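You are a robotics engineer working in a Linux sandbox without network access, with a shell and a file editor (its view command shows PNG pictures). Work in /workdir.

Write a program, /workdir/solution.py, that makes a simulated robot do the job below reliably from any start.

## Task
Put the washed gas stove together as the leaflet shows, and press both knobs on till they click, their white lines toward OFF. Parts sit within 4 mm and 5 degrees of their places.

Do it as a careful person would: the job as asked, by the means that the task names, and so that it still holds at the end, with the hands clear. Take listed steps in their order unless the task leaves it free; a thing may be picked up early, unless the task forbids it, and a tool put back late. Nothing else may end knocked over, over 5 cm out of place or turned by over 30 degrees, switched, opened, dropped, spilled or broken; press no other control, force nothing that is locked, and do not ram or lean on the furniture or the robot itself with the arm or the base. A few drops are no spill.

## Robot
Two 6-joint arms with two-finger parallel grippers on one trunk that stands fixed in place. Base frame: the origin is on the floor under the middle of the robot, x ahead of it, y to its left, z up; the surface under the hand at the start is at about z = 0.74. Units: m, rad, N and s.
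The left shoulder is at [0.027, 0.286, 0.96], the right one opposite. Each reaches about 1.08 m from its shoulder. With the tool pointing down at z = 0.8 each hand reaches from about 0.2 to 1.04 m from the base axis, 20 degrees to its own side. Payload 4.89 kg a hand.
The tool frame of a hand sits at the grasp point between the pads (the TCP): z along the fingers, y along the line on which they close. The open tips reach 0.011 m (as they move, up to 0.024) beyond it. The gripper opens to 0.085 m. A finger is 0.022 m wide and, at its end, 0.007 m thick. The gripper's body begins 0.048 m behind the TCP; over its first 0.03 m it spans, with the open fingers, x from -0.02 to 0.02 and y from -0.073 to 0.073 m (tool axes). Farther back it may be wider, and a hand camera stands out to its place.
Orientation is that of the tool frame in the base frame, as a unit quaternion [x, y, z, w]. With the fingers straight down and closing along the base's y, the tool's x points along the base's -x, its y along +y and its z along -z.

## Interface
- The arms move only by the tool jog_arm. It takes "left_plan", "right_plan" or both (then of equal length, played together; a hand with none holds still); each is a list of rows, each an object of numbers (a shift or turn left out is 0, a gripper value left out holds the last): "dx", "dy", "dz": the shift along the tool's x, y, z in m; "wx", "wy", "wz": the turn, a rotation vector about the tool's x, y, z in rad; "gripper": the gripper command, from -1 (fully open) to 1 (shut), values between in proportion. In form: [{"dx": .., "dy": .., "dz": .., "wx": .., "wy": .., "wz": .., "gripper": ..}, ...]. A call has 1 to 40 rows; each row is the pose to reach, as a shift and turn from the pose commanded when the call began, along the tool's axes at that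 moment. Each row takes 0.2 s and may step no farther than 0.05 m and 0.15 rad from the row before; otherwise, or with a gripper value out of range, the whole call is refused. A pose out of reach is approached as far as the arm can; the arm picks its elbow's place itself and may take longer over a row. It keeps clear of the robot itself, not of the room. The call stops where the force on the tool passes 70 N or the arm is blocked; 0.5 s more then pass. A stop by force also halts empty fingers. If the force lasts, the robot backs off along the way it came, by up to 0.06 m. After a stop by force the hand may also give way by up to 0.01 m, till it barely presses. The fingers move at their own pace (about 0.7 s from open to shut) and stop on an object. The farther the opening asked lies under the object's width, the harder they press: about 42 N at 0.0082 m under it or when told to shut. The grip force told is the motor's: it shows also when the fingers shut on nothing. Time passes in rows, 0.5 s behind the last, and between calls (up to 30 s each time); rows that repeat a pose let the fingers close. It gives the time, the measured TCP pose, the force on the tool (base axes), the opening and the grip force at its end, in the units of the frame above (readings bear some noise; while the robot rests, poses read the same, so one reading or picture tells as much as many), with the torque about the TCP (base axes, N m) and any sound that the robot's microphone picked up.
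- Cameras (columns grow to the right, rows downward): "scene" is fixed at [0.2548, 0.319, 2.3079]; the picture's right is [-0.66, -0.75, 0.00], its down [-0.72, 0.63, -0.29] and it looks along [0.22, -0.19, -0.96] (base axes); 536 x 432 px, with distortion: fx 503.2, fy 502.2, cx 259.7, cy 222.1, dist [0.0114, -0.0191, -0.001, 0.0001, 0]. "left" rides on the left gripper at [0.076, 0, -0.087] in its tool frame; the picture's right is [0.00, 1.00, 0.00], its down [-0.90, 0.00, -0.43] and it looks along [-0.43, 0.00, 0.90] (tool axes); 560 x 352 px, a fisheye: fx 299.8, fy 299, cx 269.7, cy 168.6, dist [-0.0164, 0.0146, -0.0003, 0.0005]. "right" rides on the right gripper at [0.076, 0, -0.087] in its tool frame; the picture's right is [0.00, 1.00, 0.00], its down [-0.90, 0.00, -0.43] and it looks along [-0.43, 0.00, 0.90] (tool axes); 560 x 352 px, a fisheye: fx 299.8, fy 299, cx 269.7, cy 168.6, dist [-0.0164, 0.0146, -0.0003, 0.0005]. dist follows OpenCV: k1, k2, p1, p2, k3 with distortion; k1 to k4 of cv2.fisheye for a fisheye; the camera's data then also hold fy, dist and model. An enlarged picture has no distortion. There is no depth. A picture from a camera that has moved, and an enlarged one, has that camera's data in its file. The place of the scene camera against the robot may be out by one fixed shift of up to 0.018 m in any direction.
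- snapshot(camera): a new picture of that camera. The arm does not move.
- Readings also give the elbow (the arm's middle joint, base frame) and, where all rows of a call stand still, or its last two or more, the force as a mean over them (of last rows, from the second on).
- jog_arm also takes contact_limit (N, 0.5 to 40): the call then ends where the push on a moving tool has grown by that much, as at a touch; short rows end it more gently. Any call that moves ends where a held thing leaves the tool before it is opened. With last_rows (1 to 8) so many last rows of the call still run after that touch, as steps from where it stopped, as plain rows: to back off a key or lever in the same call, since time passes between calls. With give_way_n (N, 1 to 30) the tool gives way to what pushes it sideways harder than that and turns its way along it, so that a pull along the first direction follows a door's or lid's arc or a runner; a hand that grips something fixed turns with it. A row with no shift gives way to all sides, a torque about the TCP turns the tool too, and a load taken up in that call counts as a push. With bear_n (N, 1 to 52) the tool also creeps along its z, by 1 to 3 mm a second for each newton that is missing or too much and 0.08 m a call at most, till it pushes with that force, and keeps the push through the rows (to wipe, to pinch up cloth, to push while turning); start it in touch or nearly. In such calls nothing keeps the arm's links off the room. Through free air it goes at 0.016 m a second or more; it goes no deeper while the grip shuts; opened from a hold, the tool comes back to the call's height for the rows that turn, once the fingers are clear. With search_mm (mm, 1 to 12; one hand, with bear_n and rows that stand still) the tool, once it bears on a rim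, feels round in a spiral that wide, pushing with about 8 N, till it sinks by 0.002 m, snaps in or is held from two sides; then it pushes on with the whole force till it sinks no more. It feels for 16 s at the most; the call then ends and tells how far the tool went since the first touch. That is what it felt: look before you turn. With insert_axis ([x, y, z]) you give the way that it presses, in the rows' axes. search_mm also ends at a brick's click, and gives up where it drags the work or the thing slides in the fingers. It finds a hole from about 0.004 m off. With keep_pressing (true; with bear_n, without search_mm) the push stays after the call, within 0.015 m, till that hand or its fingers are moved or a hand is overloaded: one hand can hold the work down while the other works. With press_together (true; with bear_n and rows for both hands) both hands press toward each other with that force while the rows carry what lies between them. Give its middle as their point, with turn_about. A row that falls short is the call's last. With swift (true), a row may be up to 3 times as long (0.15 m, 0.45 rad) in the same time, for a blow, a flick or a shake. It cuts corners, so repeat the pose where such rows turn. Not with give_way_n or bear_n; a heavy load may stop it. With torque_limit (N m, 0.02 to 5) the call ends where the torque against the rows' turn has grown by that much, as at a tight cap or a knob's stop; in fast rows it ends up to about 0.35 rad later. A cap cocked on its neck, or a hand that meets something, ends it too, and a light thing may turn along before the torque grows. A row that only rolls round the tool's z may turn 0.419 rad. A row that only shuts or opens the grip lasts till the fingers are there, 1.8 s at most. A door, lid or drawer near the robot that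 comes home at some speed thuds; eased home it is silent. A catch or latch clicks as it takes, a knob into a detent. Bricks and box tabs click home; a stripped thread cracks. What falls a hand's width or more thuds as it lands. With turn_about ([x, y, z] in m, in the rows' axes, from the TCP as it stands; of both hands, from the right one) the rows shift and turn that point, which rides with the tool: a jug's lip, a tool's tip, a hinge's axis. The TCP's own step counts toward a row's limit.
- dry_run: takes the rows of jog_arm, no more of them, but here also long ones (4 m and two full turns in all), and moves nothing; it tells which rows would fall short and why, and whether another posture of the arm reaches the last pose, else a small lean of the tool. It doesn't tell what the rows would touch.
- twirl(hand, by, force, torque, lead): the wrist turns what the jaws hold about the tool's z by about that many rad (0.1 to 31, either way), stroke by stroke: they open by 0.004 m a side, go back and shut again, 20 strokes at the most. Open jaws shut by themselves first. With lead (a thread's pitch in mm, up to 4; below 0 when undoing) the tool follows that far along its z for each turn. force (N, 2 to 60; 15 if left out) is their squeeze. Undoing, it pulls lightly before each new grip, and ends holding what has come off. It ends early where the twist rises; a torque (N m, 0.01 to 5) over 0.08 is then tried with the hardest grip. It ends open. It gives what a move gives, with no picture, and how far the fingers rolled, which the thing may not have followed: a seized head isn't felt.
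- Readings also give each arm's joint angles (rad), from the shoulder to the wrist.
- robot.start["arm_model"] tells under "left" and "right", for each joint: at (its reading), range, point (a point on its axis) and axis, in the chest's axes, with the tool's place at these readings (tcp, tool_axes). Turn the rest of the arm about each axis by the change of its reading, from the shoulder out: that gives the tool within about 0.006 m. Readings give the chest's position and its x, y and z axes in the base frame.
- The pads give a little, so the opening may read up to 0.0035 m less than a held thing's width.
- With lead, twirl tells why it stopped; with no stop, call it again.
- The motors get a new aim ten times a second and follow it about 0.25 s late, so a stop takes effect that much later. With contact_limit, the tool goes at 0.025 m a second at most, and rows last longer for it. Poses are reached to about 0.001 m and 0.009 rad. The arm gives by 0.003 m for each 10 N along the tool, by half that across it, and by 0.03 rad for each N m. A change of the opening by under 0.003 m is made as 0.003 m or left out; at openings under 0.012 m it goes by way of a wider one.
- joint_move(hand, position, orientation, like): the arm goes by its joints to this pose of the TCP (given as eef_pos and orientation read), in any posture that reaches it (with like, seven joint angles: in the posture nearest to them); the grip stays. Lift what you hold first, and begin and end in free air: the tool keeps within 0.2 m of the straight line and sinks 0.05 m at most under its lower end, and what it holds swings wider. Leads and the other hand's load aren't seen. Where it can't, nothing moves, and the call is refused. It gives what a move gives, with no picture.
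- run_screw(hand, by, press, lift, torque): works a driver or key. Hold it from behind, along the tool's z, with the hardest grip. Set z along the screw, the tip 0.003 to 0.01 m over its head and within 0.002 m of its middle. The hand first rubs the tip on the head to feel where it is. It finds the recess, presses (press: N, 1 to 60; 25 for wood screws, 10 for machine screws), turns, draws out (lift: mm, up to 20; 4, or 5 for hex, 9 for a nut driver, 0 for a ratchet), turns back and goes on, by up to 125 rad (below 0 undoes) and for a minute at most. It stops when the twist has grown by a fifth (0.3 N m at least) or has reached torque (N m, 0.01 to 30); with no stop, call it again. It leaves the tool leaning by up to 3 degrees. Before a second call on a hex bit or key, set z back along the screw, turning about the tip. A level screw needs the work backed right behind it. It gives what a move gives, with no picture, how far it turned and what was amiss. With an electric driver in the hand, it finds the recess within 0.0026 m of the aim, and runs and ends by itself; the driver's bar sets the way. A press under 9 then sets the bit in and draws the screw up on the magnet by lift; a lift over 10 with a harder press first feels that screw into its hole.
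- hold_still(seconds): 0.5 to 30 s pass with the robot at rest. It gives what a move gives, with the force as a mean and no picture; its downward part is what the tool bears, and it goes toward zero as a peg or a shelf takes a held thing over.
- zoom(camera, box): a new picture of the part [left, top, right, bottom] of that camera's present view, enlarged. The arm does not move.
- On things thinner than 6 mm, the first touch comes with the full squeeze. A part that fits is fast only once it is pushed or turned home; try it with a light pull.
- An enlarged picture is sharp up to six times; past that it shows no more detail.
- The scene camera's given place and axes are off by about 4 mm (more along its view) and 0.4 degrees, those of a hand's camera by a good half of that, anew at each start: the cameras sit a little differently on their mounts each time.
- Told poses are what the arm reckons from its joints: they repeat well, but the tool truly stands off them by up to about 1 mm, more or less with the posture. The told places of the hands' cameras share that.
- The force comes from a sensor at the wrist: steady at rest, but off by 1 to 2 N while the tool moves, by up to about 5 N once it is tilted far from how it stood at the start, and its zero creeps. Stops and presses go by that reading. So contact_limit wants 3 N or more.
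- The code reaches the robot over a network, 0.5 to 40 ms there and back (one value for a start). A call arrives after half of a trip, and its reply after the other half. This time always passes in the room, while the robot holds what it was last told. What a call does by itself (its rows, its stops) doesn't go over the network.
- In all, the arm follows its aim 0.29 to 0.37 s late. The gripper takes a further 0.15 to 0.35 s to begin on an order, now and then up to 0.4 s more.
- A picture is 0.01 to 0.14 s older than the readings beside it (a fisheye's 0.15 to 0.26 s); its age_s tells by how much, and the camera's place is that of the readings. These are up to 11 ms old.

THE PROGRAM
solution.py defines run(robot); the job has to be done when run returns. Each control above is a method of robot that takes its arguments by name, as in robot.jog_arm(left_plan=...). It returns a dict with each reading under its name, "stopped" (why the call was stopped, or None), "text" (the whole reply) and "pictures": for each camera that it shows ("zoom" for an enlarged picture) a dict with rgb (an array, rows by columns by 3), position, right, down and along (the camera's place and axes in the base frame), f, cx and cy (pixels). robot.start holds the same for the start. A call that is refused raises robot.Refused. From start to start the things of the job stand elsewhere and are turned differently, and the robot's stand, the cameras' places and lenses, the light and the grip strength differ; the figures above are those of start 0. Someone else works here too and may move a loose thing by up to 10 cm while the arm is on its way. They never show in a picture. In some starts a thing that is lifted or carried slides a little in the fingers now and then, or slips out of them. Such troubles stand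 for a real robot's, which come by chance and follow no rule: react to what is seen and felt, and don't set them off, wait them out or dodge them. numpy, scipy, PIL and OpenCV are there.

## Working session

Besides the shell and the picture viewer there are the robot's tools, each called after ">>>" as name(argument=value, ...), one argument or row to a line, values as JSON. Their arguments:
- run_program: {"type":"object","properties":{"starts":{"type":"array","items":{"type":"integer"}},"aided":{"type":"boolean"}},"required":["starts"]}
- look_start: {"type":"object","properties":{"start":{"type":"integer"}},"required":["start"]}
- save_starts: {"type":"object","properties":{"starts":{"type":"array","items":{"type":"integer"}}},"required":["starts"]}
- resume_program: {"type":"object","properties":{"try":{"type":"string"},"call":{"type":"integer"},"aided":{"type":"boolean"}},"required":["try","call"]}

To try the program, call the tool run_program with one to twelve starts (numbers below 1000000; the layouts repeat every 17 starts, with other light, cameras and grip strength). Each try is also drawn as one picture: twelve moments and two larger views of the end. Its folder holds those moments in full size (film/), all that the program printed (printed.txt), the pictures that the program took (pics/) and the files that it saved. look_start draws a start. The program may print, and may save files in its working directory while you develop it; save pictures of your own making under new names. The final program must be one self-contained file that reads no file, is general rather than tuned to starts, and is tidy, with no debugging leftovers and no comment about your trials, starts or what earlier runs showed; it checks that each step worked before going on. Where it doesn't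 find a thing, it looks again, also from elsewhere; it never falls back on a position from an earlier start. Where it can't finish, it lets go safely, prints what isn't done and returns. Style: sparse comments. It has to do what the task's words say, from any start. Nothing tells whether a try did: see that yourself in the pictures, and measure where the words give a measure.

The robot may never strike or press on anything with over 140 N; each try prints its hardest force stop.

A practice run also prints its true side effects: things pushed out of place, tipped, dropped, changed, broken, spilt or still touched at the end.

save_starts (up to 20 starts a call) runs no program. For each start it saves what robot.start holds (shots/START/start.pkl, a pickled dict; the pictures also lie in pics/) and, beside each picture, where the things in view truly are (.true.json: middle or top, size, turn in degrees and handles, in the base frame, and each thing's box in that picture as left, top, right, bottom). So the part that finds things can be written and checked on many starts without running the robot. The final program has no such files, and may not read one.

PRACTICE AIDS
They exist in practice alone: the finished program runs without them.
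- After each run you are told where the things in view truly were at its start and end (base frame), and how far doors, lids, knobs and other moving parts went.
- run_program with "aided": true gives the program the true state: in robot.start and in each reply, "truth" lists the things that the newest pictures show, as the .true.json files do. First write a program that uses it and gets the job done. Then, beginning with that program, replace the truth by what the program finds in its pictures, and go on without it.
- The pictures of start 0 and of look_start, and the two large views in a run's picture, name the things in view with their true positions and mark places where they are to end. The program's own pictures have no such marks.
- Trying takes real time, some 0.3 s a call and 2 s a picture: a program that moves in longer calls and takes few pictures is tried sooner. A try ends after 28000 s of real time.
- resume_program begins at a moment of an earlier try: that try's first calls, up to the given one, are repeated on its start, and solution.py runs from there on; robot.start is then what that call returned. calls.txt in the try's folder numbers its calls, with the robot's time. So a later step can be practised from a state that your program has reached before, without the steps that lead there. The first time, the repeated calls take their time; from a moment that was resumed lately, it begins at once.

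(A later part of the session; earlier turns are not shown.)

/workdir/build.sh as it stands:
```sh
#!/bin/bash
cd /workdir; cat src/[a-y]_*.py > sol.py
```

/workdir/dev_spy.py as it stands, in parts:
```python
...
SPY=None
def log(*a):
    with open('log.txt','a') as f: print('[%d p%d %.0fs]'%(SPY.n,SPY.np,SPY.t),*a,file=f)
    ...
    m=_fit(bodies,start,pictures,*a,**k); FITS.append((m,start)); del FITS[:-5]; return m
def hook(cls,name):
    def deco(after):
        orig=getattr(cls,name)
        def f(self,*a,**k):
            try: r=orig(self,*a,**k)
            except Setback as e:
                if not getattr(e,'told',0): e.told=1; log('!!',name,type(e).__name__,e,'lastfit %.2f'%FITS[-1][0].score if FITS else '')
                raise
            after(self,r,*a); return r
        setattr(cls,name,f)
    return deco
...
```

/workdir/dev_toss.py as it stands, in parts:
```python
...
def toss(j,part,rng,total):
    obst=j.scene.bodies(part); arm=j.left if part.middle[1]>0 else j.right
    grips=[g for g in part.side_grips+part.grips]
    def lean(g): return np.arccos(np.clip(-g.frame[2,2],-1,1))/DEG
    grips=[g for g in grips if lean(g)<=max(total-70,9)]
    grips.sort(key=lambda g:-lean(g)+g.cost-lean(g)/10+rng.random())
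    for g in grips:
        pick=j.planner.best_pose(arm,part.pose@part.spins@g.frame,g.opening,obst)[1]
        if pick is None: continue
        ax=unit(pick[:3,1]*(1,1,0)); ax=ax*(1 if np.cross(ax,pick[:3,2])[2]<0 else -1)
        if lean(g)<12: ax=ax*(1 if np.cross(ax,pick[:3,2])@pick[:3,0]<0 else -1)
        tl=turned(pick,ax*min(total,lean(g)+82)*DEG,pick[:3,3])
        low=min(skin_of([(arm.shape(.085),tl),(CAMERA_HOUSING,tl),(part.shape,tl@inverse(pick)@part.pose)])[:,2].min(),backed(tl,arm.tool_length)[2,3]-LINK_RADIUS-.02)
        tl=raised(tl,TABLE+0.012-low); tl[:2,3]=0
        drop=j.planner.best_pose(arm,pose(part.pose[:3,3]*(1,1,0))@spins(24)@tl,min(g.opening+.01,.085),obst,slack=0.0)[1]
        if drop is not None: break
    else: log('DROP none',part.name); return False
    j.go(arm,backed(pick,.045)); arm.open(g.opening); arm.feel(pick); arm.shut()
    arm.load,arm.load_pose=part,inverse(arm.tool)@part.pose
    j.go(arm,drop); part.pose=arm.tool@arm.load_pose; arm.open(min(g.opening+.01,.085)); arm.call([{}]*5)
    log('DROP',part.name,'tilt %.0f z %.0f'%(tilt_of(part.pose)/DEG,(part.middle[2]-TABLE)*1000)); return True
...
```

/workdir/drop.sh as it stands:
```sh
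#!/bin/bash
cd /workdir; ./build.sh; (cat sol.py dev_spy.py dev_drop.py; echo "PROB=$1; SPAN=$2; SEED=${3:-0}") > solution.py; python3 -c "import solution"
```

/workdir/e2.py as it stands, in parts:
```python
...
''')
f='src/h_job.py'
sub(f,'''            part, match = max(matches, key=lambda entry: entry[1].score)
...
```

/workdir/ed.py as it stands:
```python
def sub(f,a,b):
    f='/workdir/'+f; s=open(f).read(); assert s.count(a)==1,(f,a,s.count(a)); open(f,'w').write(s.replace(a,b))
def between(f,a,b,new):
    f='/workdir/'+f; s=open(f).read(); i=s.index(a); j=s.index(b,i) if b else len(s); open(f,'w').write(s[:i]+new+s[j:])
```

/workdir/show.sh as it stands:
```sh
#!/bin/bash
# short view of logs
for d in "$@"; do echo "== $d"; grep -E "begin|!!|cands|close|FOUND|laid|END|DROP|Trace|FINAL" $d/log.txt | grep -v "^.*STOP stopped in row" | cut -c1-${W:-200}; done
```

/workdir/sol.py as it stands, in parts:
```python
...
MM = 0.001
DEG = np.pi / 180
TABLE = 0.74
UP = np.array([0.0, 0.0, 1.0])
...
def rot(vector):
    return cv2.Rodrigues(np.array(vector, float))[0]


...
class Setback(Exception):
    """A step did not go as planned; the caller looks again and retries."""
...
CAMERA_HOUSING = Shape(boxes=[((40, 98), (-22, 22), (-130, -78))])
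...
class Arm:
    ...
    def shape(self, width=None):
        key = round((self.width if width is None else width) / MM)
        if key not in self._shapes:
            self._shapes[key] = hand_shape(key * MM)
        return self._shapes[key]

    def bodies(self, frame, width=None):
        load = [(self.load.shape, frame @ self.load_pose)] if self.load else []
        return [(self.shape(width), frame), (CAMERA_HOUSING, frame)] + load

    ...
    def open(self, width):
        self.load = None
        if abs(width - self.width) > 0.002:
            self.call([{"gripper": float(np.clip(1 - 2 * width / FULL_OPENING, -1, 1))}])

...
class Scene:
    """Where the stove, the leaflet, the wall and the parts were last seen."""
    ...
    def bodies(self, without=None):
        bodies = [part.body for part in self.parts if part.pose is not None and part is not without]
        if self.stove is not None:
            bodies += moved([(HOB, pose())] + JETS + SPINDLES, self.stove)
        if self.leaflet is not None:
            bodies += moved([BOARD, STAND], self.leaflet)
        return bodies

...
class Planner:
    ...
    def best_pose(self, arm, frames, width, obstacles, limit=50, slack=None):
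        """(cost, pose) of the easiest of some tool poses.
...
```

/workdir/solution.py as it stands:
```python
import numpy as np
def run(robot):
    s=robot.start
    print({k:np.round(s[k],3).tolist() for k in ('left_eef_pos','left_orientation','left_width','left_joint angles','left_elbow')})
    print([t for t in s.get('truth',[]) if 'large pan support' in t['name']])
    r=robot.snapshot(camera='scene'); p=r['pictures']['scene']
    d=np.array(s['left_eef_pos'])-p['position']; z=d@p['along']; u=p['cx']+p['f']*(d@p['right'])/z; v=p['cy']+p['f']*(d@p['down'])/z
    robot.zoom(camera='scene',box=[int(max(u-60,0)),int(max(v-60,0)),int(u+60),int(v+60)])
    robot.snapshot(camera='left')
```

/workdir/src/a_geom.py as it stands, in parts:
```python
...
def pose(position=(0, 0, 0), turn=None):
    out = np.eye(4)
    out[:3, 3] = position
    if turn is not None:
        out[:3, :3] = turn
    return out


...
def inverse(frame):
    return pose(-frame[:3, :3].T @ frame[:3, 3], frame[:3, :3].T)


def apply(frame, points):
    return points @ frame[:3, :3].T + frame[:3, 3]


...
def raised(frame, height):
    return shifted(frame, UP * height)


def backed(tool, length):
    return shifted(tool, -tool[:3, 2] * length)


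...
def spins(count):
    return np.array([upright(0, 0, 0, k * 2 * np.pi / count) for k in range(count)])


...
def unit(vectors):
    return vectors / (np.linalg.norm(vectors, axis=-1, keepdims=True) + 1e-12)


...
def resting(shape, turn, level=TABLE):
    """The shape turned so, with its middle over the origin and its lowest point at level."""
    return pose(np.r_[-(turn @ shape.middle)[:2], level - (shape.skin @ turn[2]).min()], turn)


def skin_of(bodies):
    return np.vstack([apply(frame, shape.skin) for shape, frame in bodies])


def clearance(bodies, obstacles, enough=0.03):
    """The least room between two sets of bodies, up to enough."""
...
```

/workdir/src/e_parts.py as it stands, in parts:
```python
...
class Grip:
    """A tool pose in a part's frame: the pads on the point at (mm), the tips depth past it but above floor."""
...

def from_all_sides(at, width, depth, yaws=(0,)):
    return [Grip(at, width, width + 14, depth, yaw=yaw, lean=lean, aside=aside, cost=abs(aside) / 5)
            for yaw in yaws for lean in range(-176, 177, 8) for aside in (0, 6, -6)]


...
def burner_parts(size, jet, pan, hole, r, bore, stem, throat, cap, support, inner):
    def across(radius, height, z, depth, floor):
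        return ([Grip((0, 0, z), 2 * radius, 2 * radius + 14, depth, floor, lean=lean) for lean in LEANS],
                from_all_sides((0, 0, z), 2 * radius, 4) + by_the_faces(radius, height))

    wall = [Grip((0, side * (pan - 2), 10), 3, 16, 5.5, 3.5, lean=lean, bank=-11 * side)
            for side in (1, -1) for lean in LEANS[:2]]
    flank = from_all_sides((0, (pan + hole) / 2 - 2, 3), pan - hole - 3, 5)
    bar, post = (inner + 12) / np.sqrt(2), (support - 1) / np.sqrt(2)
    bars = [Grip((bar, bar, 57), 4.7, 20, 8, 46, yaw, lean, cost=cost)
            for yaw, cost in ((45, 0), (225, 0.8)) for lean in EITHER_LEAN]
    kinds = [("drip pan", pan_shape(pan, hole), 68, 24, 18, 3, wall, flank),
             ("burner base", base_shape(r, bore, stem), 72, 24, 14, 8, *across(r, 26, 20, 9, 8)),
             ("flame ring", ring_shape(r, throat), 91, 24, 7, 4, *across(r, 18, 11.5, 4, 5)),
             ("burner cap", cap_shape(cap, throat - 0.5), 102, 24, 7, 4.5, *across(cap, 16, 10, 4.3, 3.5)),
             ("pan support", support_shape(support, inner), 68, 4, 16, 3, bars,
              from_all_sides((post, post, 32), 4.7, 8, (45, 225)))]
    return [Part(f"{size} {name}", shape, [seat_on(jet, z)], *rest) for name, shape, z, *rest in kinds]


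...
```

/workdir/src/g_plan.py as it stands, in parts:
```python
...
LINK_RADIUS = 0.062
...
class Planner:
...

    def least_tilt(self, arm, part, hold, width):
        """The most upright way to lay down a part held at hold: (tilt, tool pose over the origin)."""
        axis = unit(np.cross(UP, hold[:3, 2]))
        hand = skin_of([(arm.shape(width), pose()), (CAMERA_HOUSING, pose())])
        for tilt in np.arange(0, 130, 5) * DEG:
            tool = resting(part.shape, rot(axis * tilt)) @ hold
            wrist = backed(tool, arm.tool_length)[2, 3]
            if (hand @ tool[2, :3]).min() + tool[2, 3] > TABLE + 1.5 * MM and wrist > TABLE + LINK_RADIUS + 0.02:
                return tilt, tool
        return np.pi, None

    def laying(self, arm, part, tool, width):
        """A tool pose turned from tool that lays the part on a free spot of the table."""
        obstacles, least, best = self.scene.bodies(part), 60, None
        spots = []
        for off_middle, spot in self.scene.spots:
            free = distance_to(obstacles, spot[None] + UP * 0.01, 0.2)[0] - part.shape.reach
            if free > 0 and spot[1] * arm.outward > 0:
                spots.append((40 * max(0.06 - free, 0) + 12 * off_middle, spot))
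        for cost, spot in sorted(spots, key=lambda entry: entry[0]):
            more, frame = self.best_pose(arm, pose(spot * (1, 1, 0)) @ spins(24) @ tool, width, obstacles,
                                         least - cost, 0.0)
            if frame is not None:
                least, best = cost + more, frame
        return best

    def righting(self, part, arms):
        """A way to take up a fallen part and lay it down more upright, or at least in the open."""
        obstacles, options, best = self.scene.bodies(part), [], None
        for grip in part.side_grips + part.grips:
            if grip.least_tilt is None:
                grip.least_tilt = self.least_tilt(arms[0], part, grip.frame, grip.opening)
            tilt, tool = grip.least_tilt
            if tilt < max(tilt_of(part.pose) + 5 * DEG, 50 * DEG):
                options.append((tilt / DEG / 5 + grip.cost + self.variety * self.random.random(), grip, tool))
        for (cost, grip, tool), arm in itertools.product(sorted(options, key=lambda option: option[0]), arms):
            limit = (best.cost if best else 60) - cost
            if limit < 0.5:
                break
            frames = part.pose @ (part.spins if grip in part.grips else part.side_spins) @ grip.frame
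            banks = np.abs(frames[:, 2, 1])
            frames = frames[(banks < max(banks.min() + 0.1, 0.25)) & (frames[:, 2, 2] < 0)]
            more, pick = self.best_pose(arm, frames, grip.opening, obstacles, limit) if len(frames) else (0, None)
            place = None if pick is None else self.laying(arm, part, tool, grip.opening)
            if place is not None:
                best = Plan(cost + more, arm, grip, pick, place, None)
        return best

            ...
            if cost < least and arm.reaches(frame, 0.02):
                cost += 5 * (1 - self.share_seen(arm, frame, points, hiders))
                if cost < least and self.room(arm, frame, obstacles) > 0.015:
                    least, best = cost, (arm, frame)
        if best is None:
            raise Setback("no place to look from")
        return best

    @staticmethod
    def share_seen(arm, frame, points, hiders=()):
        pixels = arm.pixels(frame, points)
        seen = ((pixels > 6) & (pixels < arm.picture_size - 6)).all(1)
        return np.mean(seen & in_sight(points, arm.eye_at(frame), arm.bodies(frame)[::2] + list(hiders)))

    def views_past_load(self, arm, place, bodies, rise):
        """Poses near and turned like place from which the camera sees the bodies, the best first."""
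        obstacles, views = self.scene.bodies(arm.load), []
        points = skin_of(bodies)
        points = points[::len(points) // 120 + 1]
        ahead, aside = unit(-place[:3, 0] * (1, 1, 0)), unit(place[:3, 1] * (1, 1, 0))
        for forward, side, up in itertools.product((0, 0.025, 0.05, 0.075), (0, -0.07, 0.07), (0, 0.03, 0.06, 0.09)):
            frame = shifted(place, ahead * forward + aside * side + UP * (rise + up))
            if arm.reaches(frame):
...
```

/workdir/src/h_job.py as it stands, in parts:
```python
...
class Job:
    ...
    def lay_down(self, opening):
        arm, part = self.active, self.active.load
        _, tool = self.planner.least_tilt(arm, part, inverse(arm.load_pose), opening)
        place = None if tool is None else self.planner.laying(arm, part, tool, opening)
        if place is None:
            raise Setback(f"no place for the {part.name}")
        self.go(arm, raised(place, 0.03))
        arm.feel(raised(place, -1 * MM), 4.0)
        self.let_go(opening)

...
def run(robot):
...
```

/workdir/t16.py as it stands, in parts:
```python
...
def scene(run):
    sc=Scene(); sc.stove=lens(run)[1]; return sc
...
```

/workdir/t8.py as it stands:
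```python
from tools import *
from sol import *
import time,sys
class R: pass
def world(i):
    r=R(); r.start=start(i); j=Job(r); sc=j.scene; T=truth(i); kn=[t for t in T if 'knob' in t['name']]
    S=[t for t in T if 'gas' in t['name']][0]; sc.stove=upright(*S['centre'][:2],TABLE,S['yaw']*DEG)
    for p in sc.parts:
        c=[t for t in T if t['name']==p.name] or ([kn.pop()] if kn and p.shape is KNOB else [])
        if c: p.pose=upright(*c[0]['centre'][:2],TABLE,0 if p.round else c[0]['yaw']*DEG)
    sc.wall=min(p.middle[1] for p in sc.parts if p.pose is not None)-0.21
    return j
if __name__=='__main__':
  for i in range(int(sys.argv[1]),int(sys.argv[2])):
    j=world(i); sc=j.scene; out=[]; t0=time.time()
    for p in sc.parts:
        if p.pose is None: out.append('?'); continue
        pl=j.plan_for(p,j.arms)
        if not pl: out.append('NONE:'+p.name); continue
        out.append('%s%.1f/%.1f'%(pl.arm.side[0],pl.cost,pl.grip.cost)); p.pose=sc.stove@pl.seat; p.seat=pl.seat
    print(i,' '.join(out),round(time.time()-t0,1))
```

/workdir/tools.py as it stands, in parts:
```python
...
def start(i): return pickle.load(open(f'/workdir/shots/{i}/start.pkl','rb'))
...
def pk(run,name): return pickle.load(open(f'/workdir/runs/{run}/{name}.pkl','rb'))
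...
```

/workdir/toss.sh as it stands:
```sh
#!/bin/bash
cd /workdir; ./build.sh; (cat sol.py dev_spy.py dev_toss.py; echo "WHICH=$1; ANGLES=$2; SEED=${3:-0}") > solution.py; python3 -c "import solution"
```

```bash
cd /workdir; cat > e3.py <<'E'
from ed import *
f='src/g_plan.py'
sub(f,'''                grip.least_tilt = self.least_tilt(arms[0], part, grip.frame, grip.opening)
''','''                clear = grip in part.grips or self.passes_part(arms[0], part, grip)
                grip.least_tilt = self.least_tilt(arms[0], part, grip.frame, grip.opening) if clear else (np.inf, None)
''')
sub(f,'''    def laying(self''','''    @staticmethod
    def passes_part(arm, part, grip):
        """Whether the open hand gets to a grip without meeting the part itself."""
        return all(clearance(arm.bodies(backed(grip.frame, back), grip.opening)[:2], [(part.shape, pose())]) > 2.5 * MM
                   for back in (0, 0.012, 0.025, 0.04))

    def laying(self''')
sub(f,"        return np.pi, None\n","        return np.inf, None\n")
E
python3 e3.py; ./build.sh; cat t13.py; cat > t20.py <<'E'
from t16 import *
class R: start=start(3); Refused=Exception
arm=Arm(R,'left'); sc=Scene(); pl=Planner(sc)
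for p in sc.parts[:11]:
    t=time.time(); ok=[g for g in p.side_grips if pl.passes_part(arm,p,g)]
    own=[round(1000*min(clearance(arm.bodies(backed(g.frame,b),g.opening)[:2],[(p.shape,pose())]) for b in (0,.012,.025,.04)),1) for g in p.grips]
    print(p.name,len(ok),len(p.side_grips),'%.1fs'%(time.time()-t),sorted({round(np.arccos(np.clip(-g.frame[2,2],-1,1))/DEG) for g in ok})[::2],min(own))
E
python3 t20.py
```

```text
from tools import *
from sol import *
from t8 import world
import sys,time,collections
from scipy.spatial import ConvexHull
rng=np.random.default_rng(int(sys.argv[1])); N=int(sys.argv[2])
_st={}
def stable(name,sh):
    if name in _st: return _st[name]
    g=np.random.default_rng(0).uniform((-sh.radius,-sh.radius,0),(sh.radius,sh.radius,sh.height),(200000,3)); com=g[sh.distance(g)<0].mean(0); com[:2]=0
    H=ConvexHull(sh.skin); out=[]
    for eq,s in zip(H.equations,H.simplices):
        n=eq[:3]; p=com-(com@n+eq[3])*n
        if (H.equations[:,:3]@p+H.equations[:,3]).max()<2e-5:
            t=np.degrees(np.arccos(-n[2]))
            if not any(abs(t-o[0])<6 for o in out): out.append((t,n))
    _st[name]=out; return out
def setarm(a,f,w=None):
    a.aim=f; a.reading=dict(a.reading); a.reading[a.side+'_eef_pos']=f[:3,3]; a.reading[a.side+'_orientation']=Rotation.from_matrix(f[:3,:3]).as_quat()
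    if w is not None: a.reading[a.side+'_width']=w
def go(j,a,g):
    try: j.planner.route(a,g); setarm(a,g)
    except Setback:
        pickle.dump((j.scene,a.side,a.aim,a.width,a.load,a.load_pose,g),open('/tmp/fail_%s_%d.pkl'%(sys.argv[1],it),'wb')); raise
stats=collections.Counter(); t0=time.time()
for it in range(N):
    i=rng.integers(17); j=world(i); sc=j.scene
    if any(p.pose is None for p in sc.parts): continue
    sc.wall=max(sc.wall,min(p.middle[1] for p in sc.parts)-0.19); sc.map_table()
    k=rng.integers(12); part=sc.parts[k]
    for p in sc.parts[:k]:
        p.seat=j.free_seats(p)[0]; p.pose=sc.stove@p.seat
    att=stable(part.name,part.shape); t,n=att[rng.integers(len(att))]
    R=Rotation.align_vectors([[0,0,-1]],[n])[0].as_matrix()
    start=part.pose[:3,3]; end=(sc.stove@j.free_seats(part)[0])[:3,3]
    for _ in range(200):
        s=0 if rng.random()<.5 else rng.random(); xy=(start+(end-start)*s)[:2]+rng.normal(size=2)*0.04
        on=distance_to([(HOB,sc.stove)],np.array([[*xy,TABLE+.03]]),1)[0]<0
        f=shifted(resting(part.shape,rot(UP*rng.uniform(0,6.28))@R,TABLE+0.068*on),np.r_[xy,0])
        if xy[1]>sc.wall+0.12 and clearance([(part.shape,raised(f,1*MM))],sc.bodies(part))>0: break
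    else: continue
    part.pose=f
    for a in j.arms: setarm(a,rest_pose(a.outward),0.085)
    stage='view'; res='ok'
    try:
        pts=apply(f,part.shape.skin[::len(part.shape.skin)//80+1])+UP*2*MM; part.pose=None
        a,v=j.planner.viewpoint(j.arms,pts,0.14+1.3*part.shape.reach,sc.bodies()); go(j,a,v)
        a,v2=j.planner.viewpoint([a],pts,0.14+1.3*part.shape.reach,sc.bodies(),a.eye_at(v)); go(j,a,v2)
        part.pose=f; stage='plan'
        pl=j.plan_for(part,j.arms); a=pl.arm; stage='to pick'
        go(j,a,backed(pl.pick,.045)); setarm(a,pl.pick,pl.grip.width); a.load,a.load_pose=part,inverse(pl.pick)@f
        if pl.seat is None:
            stage='lay'; tl,tool=j.planner.least_tilt(a,part,inverse(a.load_pose),pl.grip.opening)
            place=j.planner.laying(a,part,tool,pl.grip.opening)
            if place is None: raise Setback('no place')
            go(j,a,raised(place,.03)); setarm(a,place,pl.grip.opening)
            part.pose=place@a.load_pose; a.load=None; res='ok->%d'%(round(tl/DEG/15)*15); stage='leave'
            setarm(a,j.planner.retreat(a,.08)); near=np.r_[part.middle[:2],TABLE]; part.pose=None
            a2,v=j.planner.viewpoint([a],near+UP*.03+circle(8)*.05,0.33); go(j,a,v)
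        else:
            stage='carry'; go(j,a,raised(pl.place,.03))
    except Setback as e:
        res='FAIL '+stage; print(i,part.name,'t%.0f'%t,'on' if on else '',np.round(xy,3),stage,e,'near %.0f'%(1000*clearance([(part.shape,raised(f,.004*on))],[b for b in sc.bodies(part) if not(on and b[0] is HOB)],.06)))
    stats[(part.name.replace('first ','').replace('second ',''),'t%d'%t,res)]+=1
d=collections.defaultdict(list)
for (n,t,r),c in sorted(stats.items()): d[n,t].append('%s:%d'%(r,c))
for k in d: print(*k,' '.join(d[k]))
print(time.time()-t0)
large drip pan 27 135 0.2s [0, 16, 32, 48, 136, 168] 3.0
small drip pan 20 135 0.2s [0, 24, 40, 56, 144] 3.0
large burner base 137 137 0.4s [0, 16, 32, 48, 64, 80, 90, 104, 120, 136, 152, 168] 7.0
small burner base 137 137 0.4s [0, 16, 32, 48, 64, 80, 90, 104, 120, 136, 152, 168] 7.0
large flame ring 137 137 0.4s [0, 16, 32, 48, 64, 80, 90, 104, 120, 136, 152, 168] 7.0
small flame ring 137 137 0.4s [0, 16, 32, 48, 64, 80, 90, 104, 120, 136, 152, 168] 7.0
large burner cap 137 137 0.4s [0, 16, 32, 48, 64, 80, 90, 104, 120, 136, 152, 168] 7.0
small burner cap 137 137 0.3s [0, 16, 32, 48, 64, 80, 90, 104, 120, 136, 152, 168] 7.0
large pan support 136 270 0.9s [0, 16, 32, 48, 64, 80, 96, 112, 128, 144] 7.7
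small pan support 134 270 0.8s [0, 16, 32, 48, 64, 80, 96, 112, 128, 144] 7.7
first knob 137 137 0.5s [0, 16, 32, 48, 64, 80, 90, 104, 120, 136, 152, 168] 0.8
```

```bash
cd /workdir; export OMP_NUM_THREADS=1; sed -i 's/k=rng.integers(12); part/k=rng.choice(eval(sys.argv[3])) if len(sys.argv)>3 else rng.integers(12); part/' t13.py; (timeout 560 python3 t13.py 11 50 "[0,1]" > o1.txt 2>&1 &  timeout 560 python3 t13.py 12 50 "[8,9]" > o2.txt 2>&1; wait); cat o1.txt o2.txt
```

```text
large drip pan t0 ok:15
large drip pan t180 ok->60:14
small drip pan t0 ok:10
small drip pan t180 ok->60:10 ok->75:1
51.01975464820862
16 small pan support t180  [ 0.767 -0.198] plan no grip on the small pan support near 8
large pan support t0 ok:9
large pan support t108 ok->0:9
large pan support t180 ok->30:5
large pan support t90 ok->0:1
small pan support t0 ok:5
small pan support t105 ok->0:6
small pan support t180 FAIL plan:1 ok->30:5
small pan support t90 ok->0:8 ok->15:1
86.72414875030518
```

```bash
cd /workdir; cat > e4.py <<'E'
from ed import *
f='dev_toss.py'
sub(f,"grips=[g for g in grips if lean(g)<=max(total-70,9)]","grips=[g for g in grips if lean(g)<=max(total-70,9) and (g in part.grips or j.planner.passes_part(arm,part,g))]")
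sub(f,'''        drop=j.planner.best_pose(arm,pose(part.pose[:3,3]*(1,1,0))@spins(24)@tl,min(g.opening+.01,.085),obst,slack=0.0)[1]
''','''        for dz,sp in itertools.product((0,.03),[part.pose[:3,3]]+[s for _,s in sorted(j.scene.spots,key=lambda e:e[0]) if s[1]*arm.outward>0][:8]):
            if clearance([(part.shape,pose(sp))],obst)<0.004: continue
            T=raised(tl,dz); T[:2,3]-=apply(T@inverse(pick)@part.pose,part.shape.middle)[:2]
            drop=j.planner.best_pose(arm,pose(sp*(1,1,0))@spins(24)@T,min(g.opening+.01,.085),obst,slack=0.0)[1]
            if drop is not None: break
''')
E
python3 e4.py; ./toss.sh "[8,9,0,1,7,6]" "[130,140]" 1
```

```text
(no output)
```

>>> run_program(
  starts=[3,6],
  aided=true,
)

```text
start 3: the program ran to its end; ended at 530 s after 139 calls; force stops 0; side effects: none; picture: runs/017_start3/film.png
truly, at the start (base frame, m): gas stove middle [0.729, 0.095, 0.783], turned -86.0 degrees; large drip pan middle [0.692, 0.554, 0.748], turned -170.0 degrees; large burner base middle [0.54, 0.544, 0.753], turned 36.0 degrees; large flame ring middle [0.624, 0.706, 0.749], turned -6.0 degrees; large burner cap middle [0.793, 0.736, 0.748], turned -117.0 degrees; large pan support middle [0.891, 0.493, 0.771], turned -100.0 degrees; small drip pan middle [0.538, -0.251, 0.748], turned -87.0 degrees; small burner base middle [0.489, -0.416, 0.753], turned 47.0 degrees; small flame ring middle [0.722, -0.295, 0.749], turned 124.0 degrees; small burner cap middle [0.683, -0.217, 0.748], turned 62.0 degrees; small pan support middle [0.867, -0.354, 0.771], turned 179.0 degrees; stove knob middle [0.919, 0.644, 0.754], turned 45.0 degrees; stove knob middle [0.857, -0.223, 0.754], turned -101.0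 degrees
truly, at the end (base frame, m):

start 6: the program ran to its end; ended at 425 s after 128 calls; force stops 0; side effects: burner cap small is still touched; picture: runs/017_start6/film.png
truly, at the start (base frame, m): gas stove middle [0.695, -0.091, 0.783], turned -88.0 degrees; large drip pan middle [0.664, 0.251, 0.748], turned -91.0 degrees; large burner base middle [0.567, 0.435, 0.753], turned 107.0 degrees; large flame ring middle [0.834, 0.526, 0.749], turned 128.0 degrees; large burner cap middle [0.877, 0.431, 0.748], turned -114.0 degrees; large pan support middle [0.872, 0.256, 0.771], turned -82.0 degrees; small drip pan middle [0.665, -0.441, 0.748], turned 60.0 degrees; small burner base middle [0.584, -0.57, 0.753], turned 141.0 degrees; small flame ring middle [0.678, -0.62, 0.749], turned 32.0 degrees; small burner cap middle [0.861, -0.697, 0.748], turned -179.0 degrees; small pan support middle [0.823, -0.467, 0.771], turned -179.0 degrees; stove knob middle [0.669, 0.389, 0.754], turned 146.0 degrees; stove knob middle [0.911, -0.279, 0.754], turned -26.0 degrees
truly, at the end (base frame, m): gas stove middle [0.695, -0.091, 0.783], turned -88.0 degrees; large drip pan middle [0.664, 0.251, 0.748], turned -91.0 degrees; large burner base middle [0.567, 0.435, 0.753], turned 107.0 degrees; large flame ring middle [0.834, 0.526, 0.749], turned 128.0 degrees; large burner cap middle [0.896, 0.546, 0.748], turned 52.0 degrees; large pan support middle [0.837, 0.261, 0.771], turned 37.0 degrees; small drip pan middle [0.662, -0.44, 0.748], turned 60.0 degrees; small burner base middle [0.584, -0.57, 0.753], turned 141.0 degrees; small flame ring middle [0.678, -0.62, 0.749], turned 32.0 degrees; small burner cap middle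 [0.416, -0.42, 1.053], turned 69.0 degrees; small pan support middle [0.783, -0.455, 0.779], turned -148.0 degrees; stove knob middle [0.669, 0.389, 0.754], turned 146.0 degrees; stove knob middle [0.911, -0.279, 0.754], turned -26.0 degrees
```

```bash
cd /workdir; W=230 ./show.sh runs/017_start3 runs/017_start6
```

```text
== runs/017_start3
[34 p19 47s] begin ['(-1.4 1.2 -0.3)', '(1.1 1.9 4.4)'] stove (731.3 94.8) (-86.5) leaf (1074.7 38.5) wall -0.698 missing [] cpu 39
[40 p19 96s] !! go Setback the large pan support slipped out of the fingers lastfit 0.80
[40 p19 96s] DROP fail large pan support the large pan support slipped out of the fingers
[46 p21 108s]   cands 7 ['sknob 0.79 (858.3 625.8 754.0) t0', 'sknob 0.76 (858.3 625.5 754.0) t0'] cpu 105
[54 p25 151s]   close (858.4 626.7 754.0) sknob 0.71 t0; sknob 0.01 t94;
[54 p25 151s]   close (864.5 641.8 771.3) lsupport 0.78 t0;
[54 p25 151s] FOUND large pan support (864.4 641.8 771.3) tilt 0 err(0.4 -0.2 0.3) tilt 0.0/0 dyaw 0.3
[54 p25 151s] FINAL large pan support 0 TRUE [0.864, 0.642, 0.771] tilt 0
[63 p25 186s] DROP small pan support tilt 130 z 82
[70 p27 201s]   cands 5 ['ssupport 0.81 (821.6 -385.1 772.6) t180', 'ssupport 0.81 (821.6 -385.1 772.6) t180'] cpu 146
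[74 p29 236s]   close (821.9 -384.5 772.5) ssupport 0.86 t180;
[74 p29 236s] FOUND small pan support (821.9 -384.5 772.5) tilt 180 err(-37.1 -24.5 -38.5) tilt 179.8/131 dyaw -30.8
[74 p29 236s] !! plan_for Setback no grip on the small pan support lastfit 0.86
[74 p29 236s] FINAL small pan support 0 TRUE [0.859, -0.36, 0.811] tilt 131
[74 p29 236s] DROP none large drip pan
[74 p29 236s] DROP none small drip pan
[82 p29 276s] DROP small burner cap tilt 130 z 86
[88 p31 289s]   cands 9 ['scap 0.92 (655.0 -251.6 748.0) t0', 'scap 0.76 (656.1 -250.4 748.5) t179'] cpu 191
[92 p33 325s]   close (656.4 -249.9 748.6) scap 0.39 t179; scap 0.38 t0; scap 0.33 t15;
[96 p35 332s]   cands 8 ['scap 0.85 (701.8 -223.1 748.0) t0', 'scap 0.72 (703.0 -221.3 747.7) t179'] cpu 225
[100 p37 369s]   close (703.2 -221.0 749.0) scap 0.84 t180; scap 0.81 t1; scap 0.52 t11;
[100 p37 369s] FOUND small burner cap (703.2 -221.0 749.0) tilt 180 err(20.2 -4.0 1.0) tilt 179.6/0
[110 p37 400s]   laid (614.6 -346.6 839.5) lean 71
[116 p39 412s]   cands 8 ['scap 0.95 (600.9 -332.9 748.0) t0', 'scap 0.92 (601.2 -332.5 748.0) t0'] cpu 261
[120 p41 448s]   close (601.0 -332.1 748.0) scap 0.91 t0; scap 0.67 t16; scap 0.56 t179;
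[120 p41 448s] FOUND small burner cap (601.0 -332.1 748.0) tilt 0 err(-82.0 -115.1 0.0) tilt 0.0/0
[120 p41 448s] FINAL small burner cap 1 TRUE [0.683, -0.217, 0.748] tilt 0
[129 p41 481s] DROP large burner cap tilt 130 z 87
[135 p43 494s]   cands 7 ['lcap 0.96 (712.8 727.9 748.0) t0', 'lcap 0.95 (712.2 727.8 748.0) t0'] cpu 295
[139 p45 530s]   close (712.4 728.5 748.0) lcap 0.94 t0; lcap 0.51 t179;
[139 p45 530s] FOUND large burner cap (712.4 728.5 748.0) tilt 0 err(-80.6 -7.5 0.0) tilt 0.0/0
[139 p45 530s] FINAL large burner cap 0 TRUE [0.793, 0.736, 0.748] tilt 0
[139 p45 530s] END cpu 297
== runs/017_start6
[39 p21 87s]   close (583.3 -569.6 753.0) sbase 0.84 t0;
[39 p21 87s] begin ['(-0.6 1.7 5.3)', '(1.1 -0.3 3.5)'] stove (695.2 -90.2) (-87.8) leaf (1133.6 -186.5) wall -0.893 missing [] cpu 40
[49 p21 120s] DROP large pan support tilt 130 z 91
[55 p23 130s]   cands 5 ['lsupport 0.82 (836.6 260.6 772.0) t180', 'lsupport 0.82 (836.6 260.6 772.0) t180'] cpu 80
[59 p25 165s]   close (836.7 260.8 772.1) lsupport 0.85 t180;
[59 p25 165s] FOUND large pan support (836.7 260.8 772.1) tilt 180 err(-0.3 -0.2 1.1) tilt 179.9/180 dyaw -22.5
[59 p25 165s] !! plan_for Setback no grip on the large pan support lastfit 0.85
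[59 p25 165s] FINAL large pan support 0 TRUE [0.837, 0.261, 0.771] tilt 180
[69 p25 205s] DROP small pan support tilt 130 z 82
[75 p27 216s]   cands 5 ['ssupport 0.81 (782.7 -454.6 780.0) t172', 'ssupport 0.81 (782.7 -454.6 780.0) t172'] cpu 126
[79 p29 251s]   close (782.7 -455.0 780.1) ssupport 0.84 t172;
[79 p29 251s] FOUND small pan support (782.7 -455.0 780.1) tilt 172 err(-0.3 0.0 1.1) tilt 172.4/172 dyaw -44.1
[79 p29 251s] !! plan_for Setback no grip on the small pan support lastfit 0.83
[79 p29 251s] FINAL small pan support 0 TRUE [0.783, -0.455, 0.779] tilt 172
[79 p29 251s] DROP none large drip pan
[79 p29 251s] DROP none small drip pan
[87 p29 286s] DROP small burner cap tilt 130 z 116
[93 p31 297s]   cands 7 ['scap 0.92 (757.7 -669.6 748.0) t0', 'scap 0.81 (758.2 -670.0 746.8) t180'] cpu 150
[97 p33 317s]   close (758.0 -670.2 747.9) scap 0.67 t180; scap 0.60 t1;
[97 p33 317s] FOUND small burner cap (758.0 -670.2 747.9) tilt 180 err(0.0 0.8 -0.1) tilt 179.8/180
[105 p33 334s] !! lay_down Setback no place for the small burner cap lastfit 0.60
[106 p33 337s] !! lay_down Setback no place for the small burner cap lastfit 0.60
[107 p33 340s] !! lay_down Setback no place for the small burner cap lastfit 0.60
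[108 p33 342s] !! lay_down Setback no place for the small burner cap lastfit 0.60
[109 p33 345s] !! lay_down Setback no place for the small burner cap lastfit 0.60
[109 p33 345s] FINAL small burner cap 4 TRUE [0.702, -0.634, 0.914] tilt 180
[118 p33 376s] DROP large burner cap tilt 130 z 87
[124 p35 389s]   cands 5 ['lcap 0.93 (896.5 546.5 748.0) t0', 'lcap 0.90 (896.4 546.3 748.0) t0'] cpu 186
[128 p37 425s]   close (896.3 546.3 748.0) lcap 0.94 t0; lcap 0.57 t16; lcap 0.53 t179;
[128 p37 425s] FOUND large burner cap (896.3 546.3 748.0) tilt 0 err(0.3 0.3 0.0) tilt 0.0/0
[128 p37 425s] FINAL large burner cap 0 TRUE [0.896, 0.546, 0.748] tilt 0
[128 p37 425s] END cpu 187
```

View /workdir/runs/017_start3/film.png

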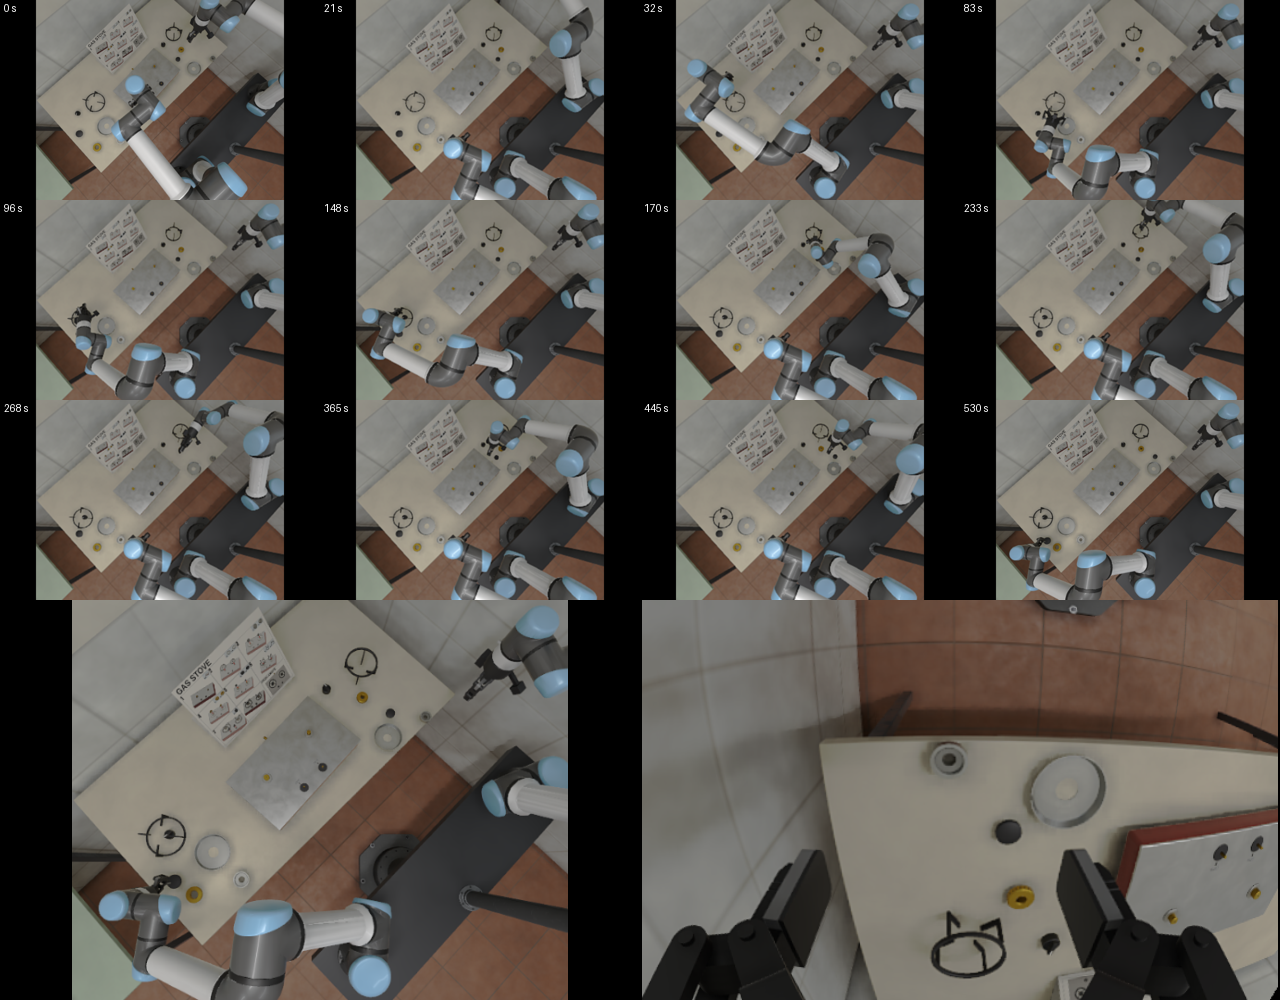

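```bash
cd /workdir; cat > e5.py <<'E'
from ed import *
f='src/e_parts.py'
sub(f,'''def from_all_sides(at, width, depth, yaws=(0,)):
    return [Grip(at, width, width + 14, depth, yaw=yaw, lean=lean, aside=aside, cost=abs(aside) / 5)
            for yaw in yaws for lean in range(-176, 177, 8) for aside in (0, 6, -6)]''','''def from_all_sides(at, width, depth, yaw=0, cost=0):
    return [Grip(at, width, width + 14, depth, yaw=yaw, lean=lean, aside=aside, cost=cost + abs(aside) / 5)
            for lean in range(-176, 177, 8) for aside in (0, 6, -6)]''')
sub(f,'''              from_all_sides((post, post, 32), 4.7, 8, (45, 225)))]''','''              hoop + posts)]''')
sub(f,'''    kinds = [("drip pan"''','''    hoop = from_all_sides((0, support - 3, 4), 6, 6)
    posts = [grip for yaw in (45, 225) for grip in from_all_sides((post, post, 32), 4.7, 8, yaw, 4)]
    kinds = [("drip pan"''')
f='src/g_plan.py'
between(f,"    def least_tilt(","    @staticmethod\n    def passes_part",'''    @staticmethod
    def ways_down(arm, part, hold, width):
        """(tilt, tool pose over the origin) for laying down a part held at hold, the most upright first."""
        axis = unit(np.cross(UP, hold[:3, 2]))
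        hand = skin_of([(arm.shape(width), pose()), (CAMERA_HOUSING, pose())])
        for tilt in np.arange(0, 181, 5) * DEG:
            tool = resting(part.shape, rot(axis * tilt)) @ hold
            wrist = backed(tool, arm.tool_length)[2, 3]
            if (hand @ tool[2, :3]).min() + tool[2, 3] > TABLE + 1.5 * MM and wrist > TABLE + LINK_RADIUS + 0.02:
                yield tilt, tool

''')
sub(f,'''                grip.least_tilt = self.least_tilt(arms[0], part, grip.frame, grip.opening) if clear else (np.inf, None)
''','''                ways = self.ways_down(arms[0], part, grip.frame, grip.opening) if clear else iter(())
                grip.least_tilt = next(ways, (np.inf, None))
''')
f='src/h_job.py'
sub(f,'''        _, tool = self.planner.least_tilt(arm, part, inverse(arm.load_pose), opening)
        place = None if tool is None else self.planner.laying(arm, part, tool, opening)
        if place is None:
            raise Setback(f"no place for the {part.name}")
''','''        for _, tool in self.planner.ways_down(arm, part, inverse(arm.load_pose), opening):
            place = self.planner.laying(arm, part, tool, opening)
            if place is not None:
                break
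        else:
            raise Setback(f"no place for the {part.name}")
''')
sub('t13.py',"tl,tool=j.planner.least_tilt(a,part,inverse(a.load_pose),pl.grip.opening)","tl,tool=next(j.planner.ways_down(a,part,inverse(a.load_pose),pl.grip.opening))")
sub('t13.py',"res='ok->%d'%(round(tl/DEG/15)*15)","res='ok->%d%s'%(round(tl/DEG/15)*15,'h' if pl.grip.width==.006 else '')")
sub('dev_spy.py',"if not getattr(e,'told',0): e.told=1; log(","if not getattr(e,'told',0): e.told=1; dump(); log(")
sub('dev_spy.py',"def hook(cls,name):",'''JOB=None
def dump():
    j=JOB
    if j is None: return
    sc=j.scene
    _pk.dump(dict(poses=[p.pose for p in sc.parts],seats=[None if p.seat is None else [s is p.seat for s in p.seats].index(True) for p in sc.parts],scene={k:getattr(sc,k) for k in ('stove','leaflet','wall','spots','tiles')},active=j.active.side,
      arms=[dict(aim=a.aim,reading={k:v for k,v in a.reading.items() if k.startswith(a.side)},load=a.load and sc.parts.index(a.load),load_pose=a.load_pose,lens_error=a.lens_error) for a in j.arms]),open('state_%d.pkl'%SPY.n,'wb'))
_init=Job.__init__
def _i(j,r):
    global JOB
    _init(j,r); JOB=j
Job.__init__=_i
def hook(cls,name):''')
open('tools.py','a').write('''
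def state(run,n):
    import sol
    class R: start=start(int(run.split('start')[1])%17); Refused=Exception
    d=pk(run,'state_%d'%n); j=sol.Job(R); sc=j.scene; sc.__dict__.update(d['scene'])
    for p,f,s in zip(sc.parts,d['poses'],d['seats']): p.pose=f; p.seat=None if s is None else p.seats[s]
    for a,x in zip(j.arms,d['arms']):
        a.__dict__.update(x); a.load=None if x['load'] is None else sc.parts[x['load']]
        if a.side==d['active']: j.active=a
    return j
''')
E
python3 e5.py; ./build.sh; python3 t20.py | grep support; export OMP_NUM_THREADS=1; (timeout 560 python3 t13.py 11 70 "[8,9]" > o1.txt 2>&1 &  timeout 560 python3 t13.py 12 70 "[8,9]" > o2.txt 2>&1; wait); cat o1.txt o2.txt
```

```text
large pan support 175 405 1.2s [0, 16, 32, 48, 64, 80, 96, 112, 128, 144, 160, 176] 7.7
small pan support 169 405 1.1s [0, 16, 32, 48, 64, 80, 96, 112, 128, 144, 160, 176] 7.7
large pan support t0 ok:12
large pan support t108 ok->0:4 ok->15:1
large pan support t180 ok->30:2 ok->60h:5
large pan support t90 ok->0:6 ok->15:1
small pan support t0 ok:10
small pan support t105 ok->0:10 ok->15:1 ok->30:1
small pan support t180 ok->30:2 ok->60h:11
small pan support t90 ok->0:2 ok->15:1 ok->30:1
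122.29427599906921
large pan support t0 ok:12
large pan support t108 ok->0:13
large pan support t180 ok->30:1 ok->60h:5
large pan support t90 ok->0:3
small pan support t0 ok:7
small pan support t105 ok->0:8 ok->30:1
small pan support t180 ok->30:1 ok->60h:7
small pan support t90 ok->0:11 ok->15:1
124.77242231369019
```

```bash
cd /workdir; cat > e6.py <<'E'
from ed import *
f='dev_toss.py'
sub(f,"    def lean(g):","    if 'drip' in part.name: grips=[Grip((0,s*(part.shape.radius/MM-2),11),3,16,5.5,3.5,lean=l,bank=-11*s) for s in (1,-1) for l in (48,40,32)]\n    def lean(g):")
sub(f,"(g in part.grips or j.planner","('drip' in part.name or g in part.grips or j.planner")
E
python3 e6.py; ./toss.sh "[0,1,8,9,7]" "[130,140]" 1
```

```text
(no output)
```

>>> run_program(
  starts=[6,9],
  aided=true,
)

```text
start 6: the program ran to its end; ended at 896 s after 241 calls; force stops 0; side effects: none; picture: runs/018_start6/film.png
truly, at the start (base frame, m): gas stove middle [0.695, -0.091, 0.783], turned -88.0 degrees; large drip pan middle [0.664, 0.251, 0.748], turned -91.0 degrees; large burner base middle [0.567, 0.435, 0.753], turned 107.0 degrees; large flame ring middle [0.834, 0.526, 0.749], turned 128.0 degrees; large burner cap middle [0.877, 0.431, 0.748], turned -114.0 degrees; large pan support middle [0.872, 0.256, 0.771], turned -82.0 degrees; small drip pan middle [0.665, -0.441, 0.748], turned 60.0 degrees; small burner base middle [0.584, -0.57, 0.753], turned 141.0 degrees; small flame ring middle [0.678, -0.62, 0.749], turned 32.0 degrees; small burner cap middle [0.861, -0.697, 0.748], turned -179.0 degrees; small pan support middle [0.823, -0.467, 0.771], turned -179.0 degrees; stove knob middle [0.669, 0.389, 0.754], turned 146.0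 degrees; stove knob middle [0.911, -0.279, 0.754], turned -26.0 degrees
truly, at the end (base frame, m): gas stove middle [0.695, -0.091, 0.783], turned -88.0 degrees; large drip pan middle [0.664, 0.251, 0.748], turned -91.0 degrees; large burner base middle [0.567, 0.435, 0.753], turned 107.0 degrees; large flame ring middle [0.834, 0.526, 0.749], turned 128.0 degrees; large burner cap middle [0.877, 0.431, 0.748], turned -114.0 degrees; large pan support middle [0.871, 0.255, 0.771], turned 135.0 degrees; small drip pan middle [0.66, -0.439, 0.748], turned 61.0 degrees; small burner base middle [0.584, -0.57, 0.753], turned 141.0 degrees; small flame ring middle [0.678, -0.62, 0.749], turned 32.0 degrees; small burner cap middle [0.887, -0.51, 0.748], turned -158.0 degrees; small pan support middle [0.733, -0.549, 0.771], turned -147.0 degrees; stove knob middle [0.669, 0.389, 0.754], turned 146.0 degrees; stove knob middle [0.911, -0.279, 0.754], turned -26.0 degrees; leaflet middle [1.138, -0.186, 0.873], turned -93.0 degrees

start 9: the program ran to its end; ended at 1124 s after 237 calls; force stops 0; side effects: pan support small on the floor; picture: runs/018_start9/film.png
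truly, at the start (base frame, m): gas stove middle [0.642, -0.04, 0.783], turned -90.0 degrees; large drip pan middle [0.522, 0.345, 0.748], turned -91.0 degrees; large burner base middle [0.521, 0.499, 0.753], turned -170.0 degrees; large flame ring middle [0.96, 0.454, 0.749], turned -42.0 degrees; large burner cap middle [0.922, 0.285, 0.748], turned 129.0 degrees; large pan support middle [0.721, 0.305, 0.771], turned -169.0 degrees; small drip pan middle [0.504, -0.375, 0.748], turned 47.0 degrees; small burner base middle [0.482, -0.536, 0.753], turned 2.0 degrees; small flame ring middle [0.722, -0.571, 0.749], turned -90.0 degrees; small burner cap middle [0.645, -0.317, 0.748], turned 126.0 degrees; small pan support middle [0.822, -0.444, 0.771], turned 9.0 degrees; stove knob middle [0.616, 0.558, 0.754], turned -3.0 degrees; stove knob middle [0.529, -0.612, 0.754], turned -29.0 degrees
truly, at the end (base frame, m): gas stove middle [0.642, -0.04, 0.783], turned -90.0 degrees; large drip pan middle [0.519, 0.346, 0.748], turned -91.0 degrees; large burner base middle [0.521, 0.499, 0.753], turned -170.0 degrees; large flame ring middle [0.96, 0.454, 0.749], turned -42.0 degrees; large burner cap middle [0.922, 0.285, 0.748], turned 129.0 degrees; large pan support middle [0.74, 0.411, 0.771], turned 132.0 degrees; small drip pan middle [0.503, -0.372, 0.748], turned 47.0 degrees; small burner base middle [0.471, -0.576, 0.753], turned 40.0 degrees; small flame ring middle [0.722, -0.571, 0.749], turned -90.0 degrees; small burner cap middle [0.65, -0.398, 0.748], turned -106.0 degrees; small pan support middle [0.766, -0.795, 0.055], turned -143.0 degrees; stove knob middle [0.616, 0.558, 0.754], turned -3.0 degrees; stove knob middle [0.529, -0.612,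 0.754], turned -29.0 degrees
```

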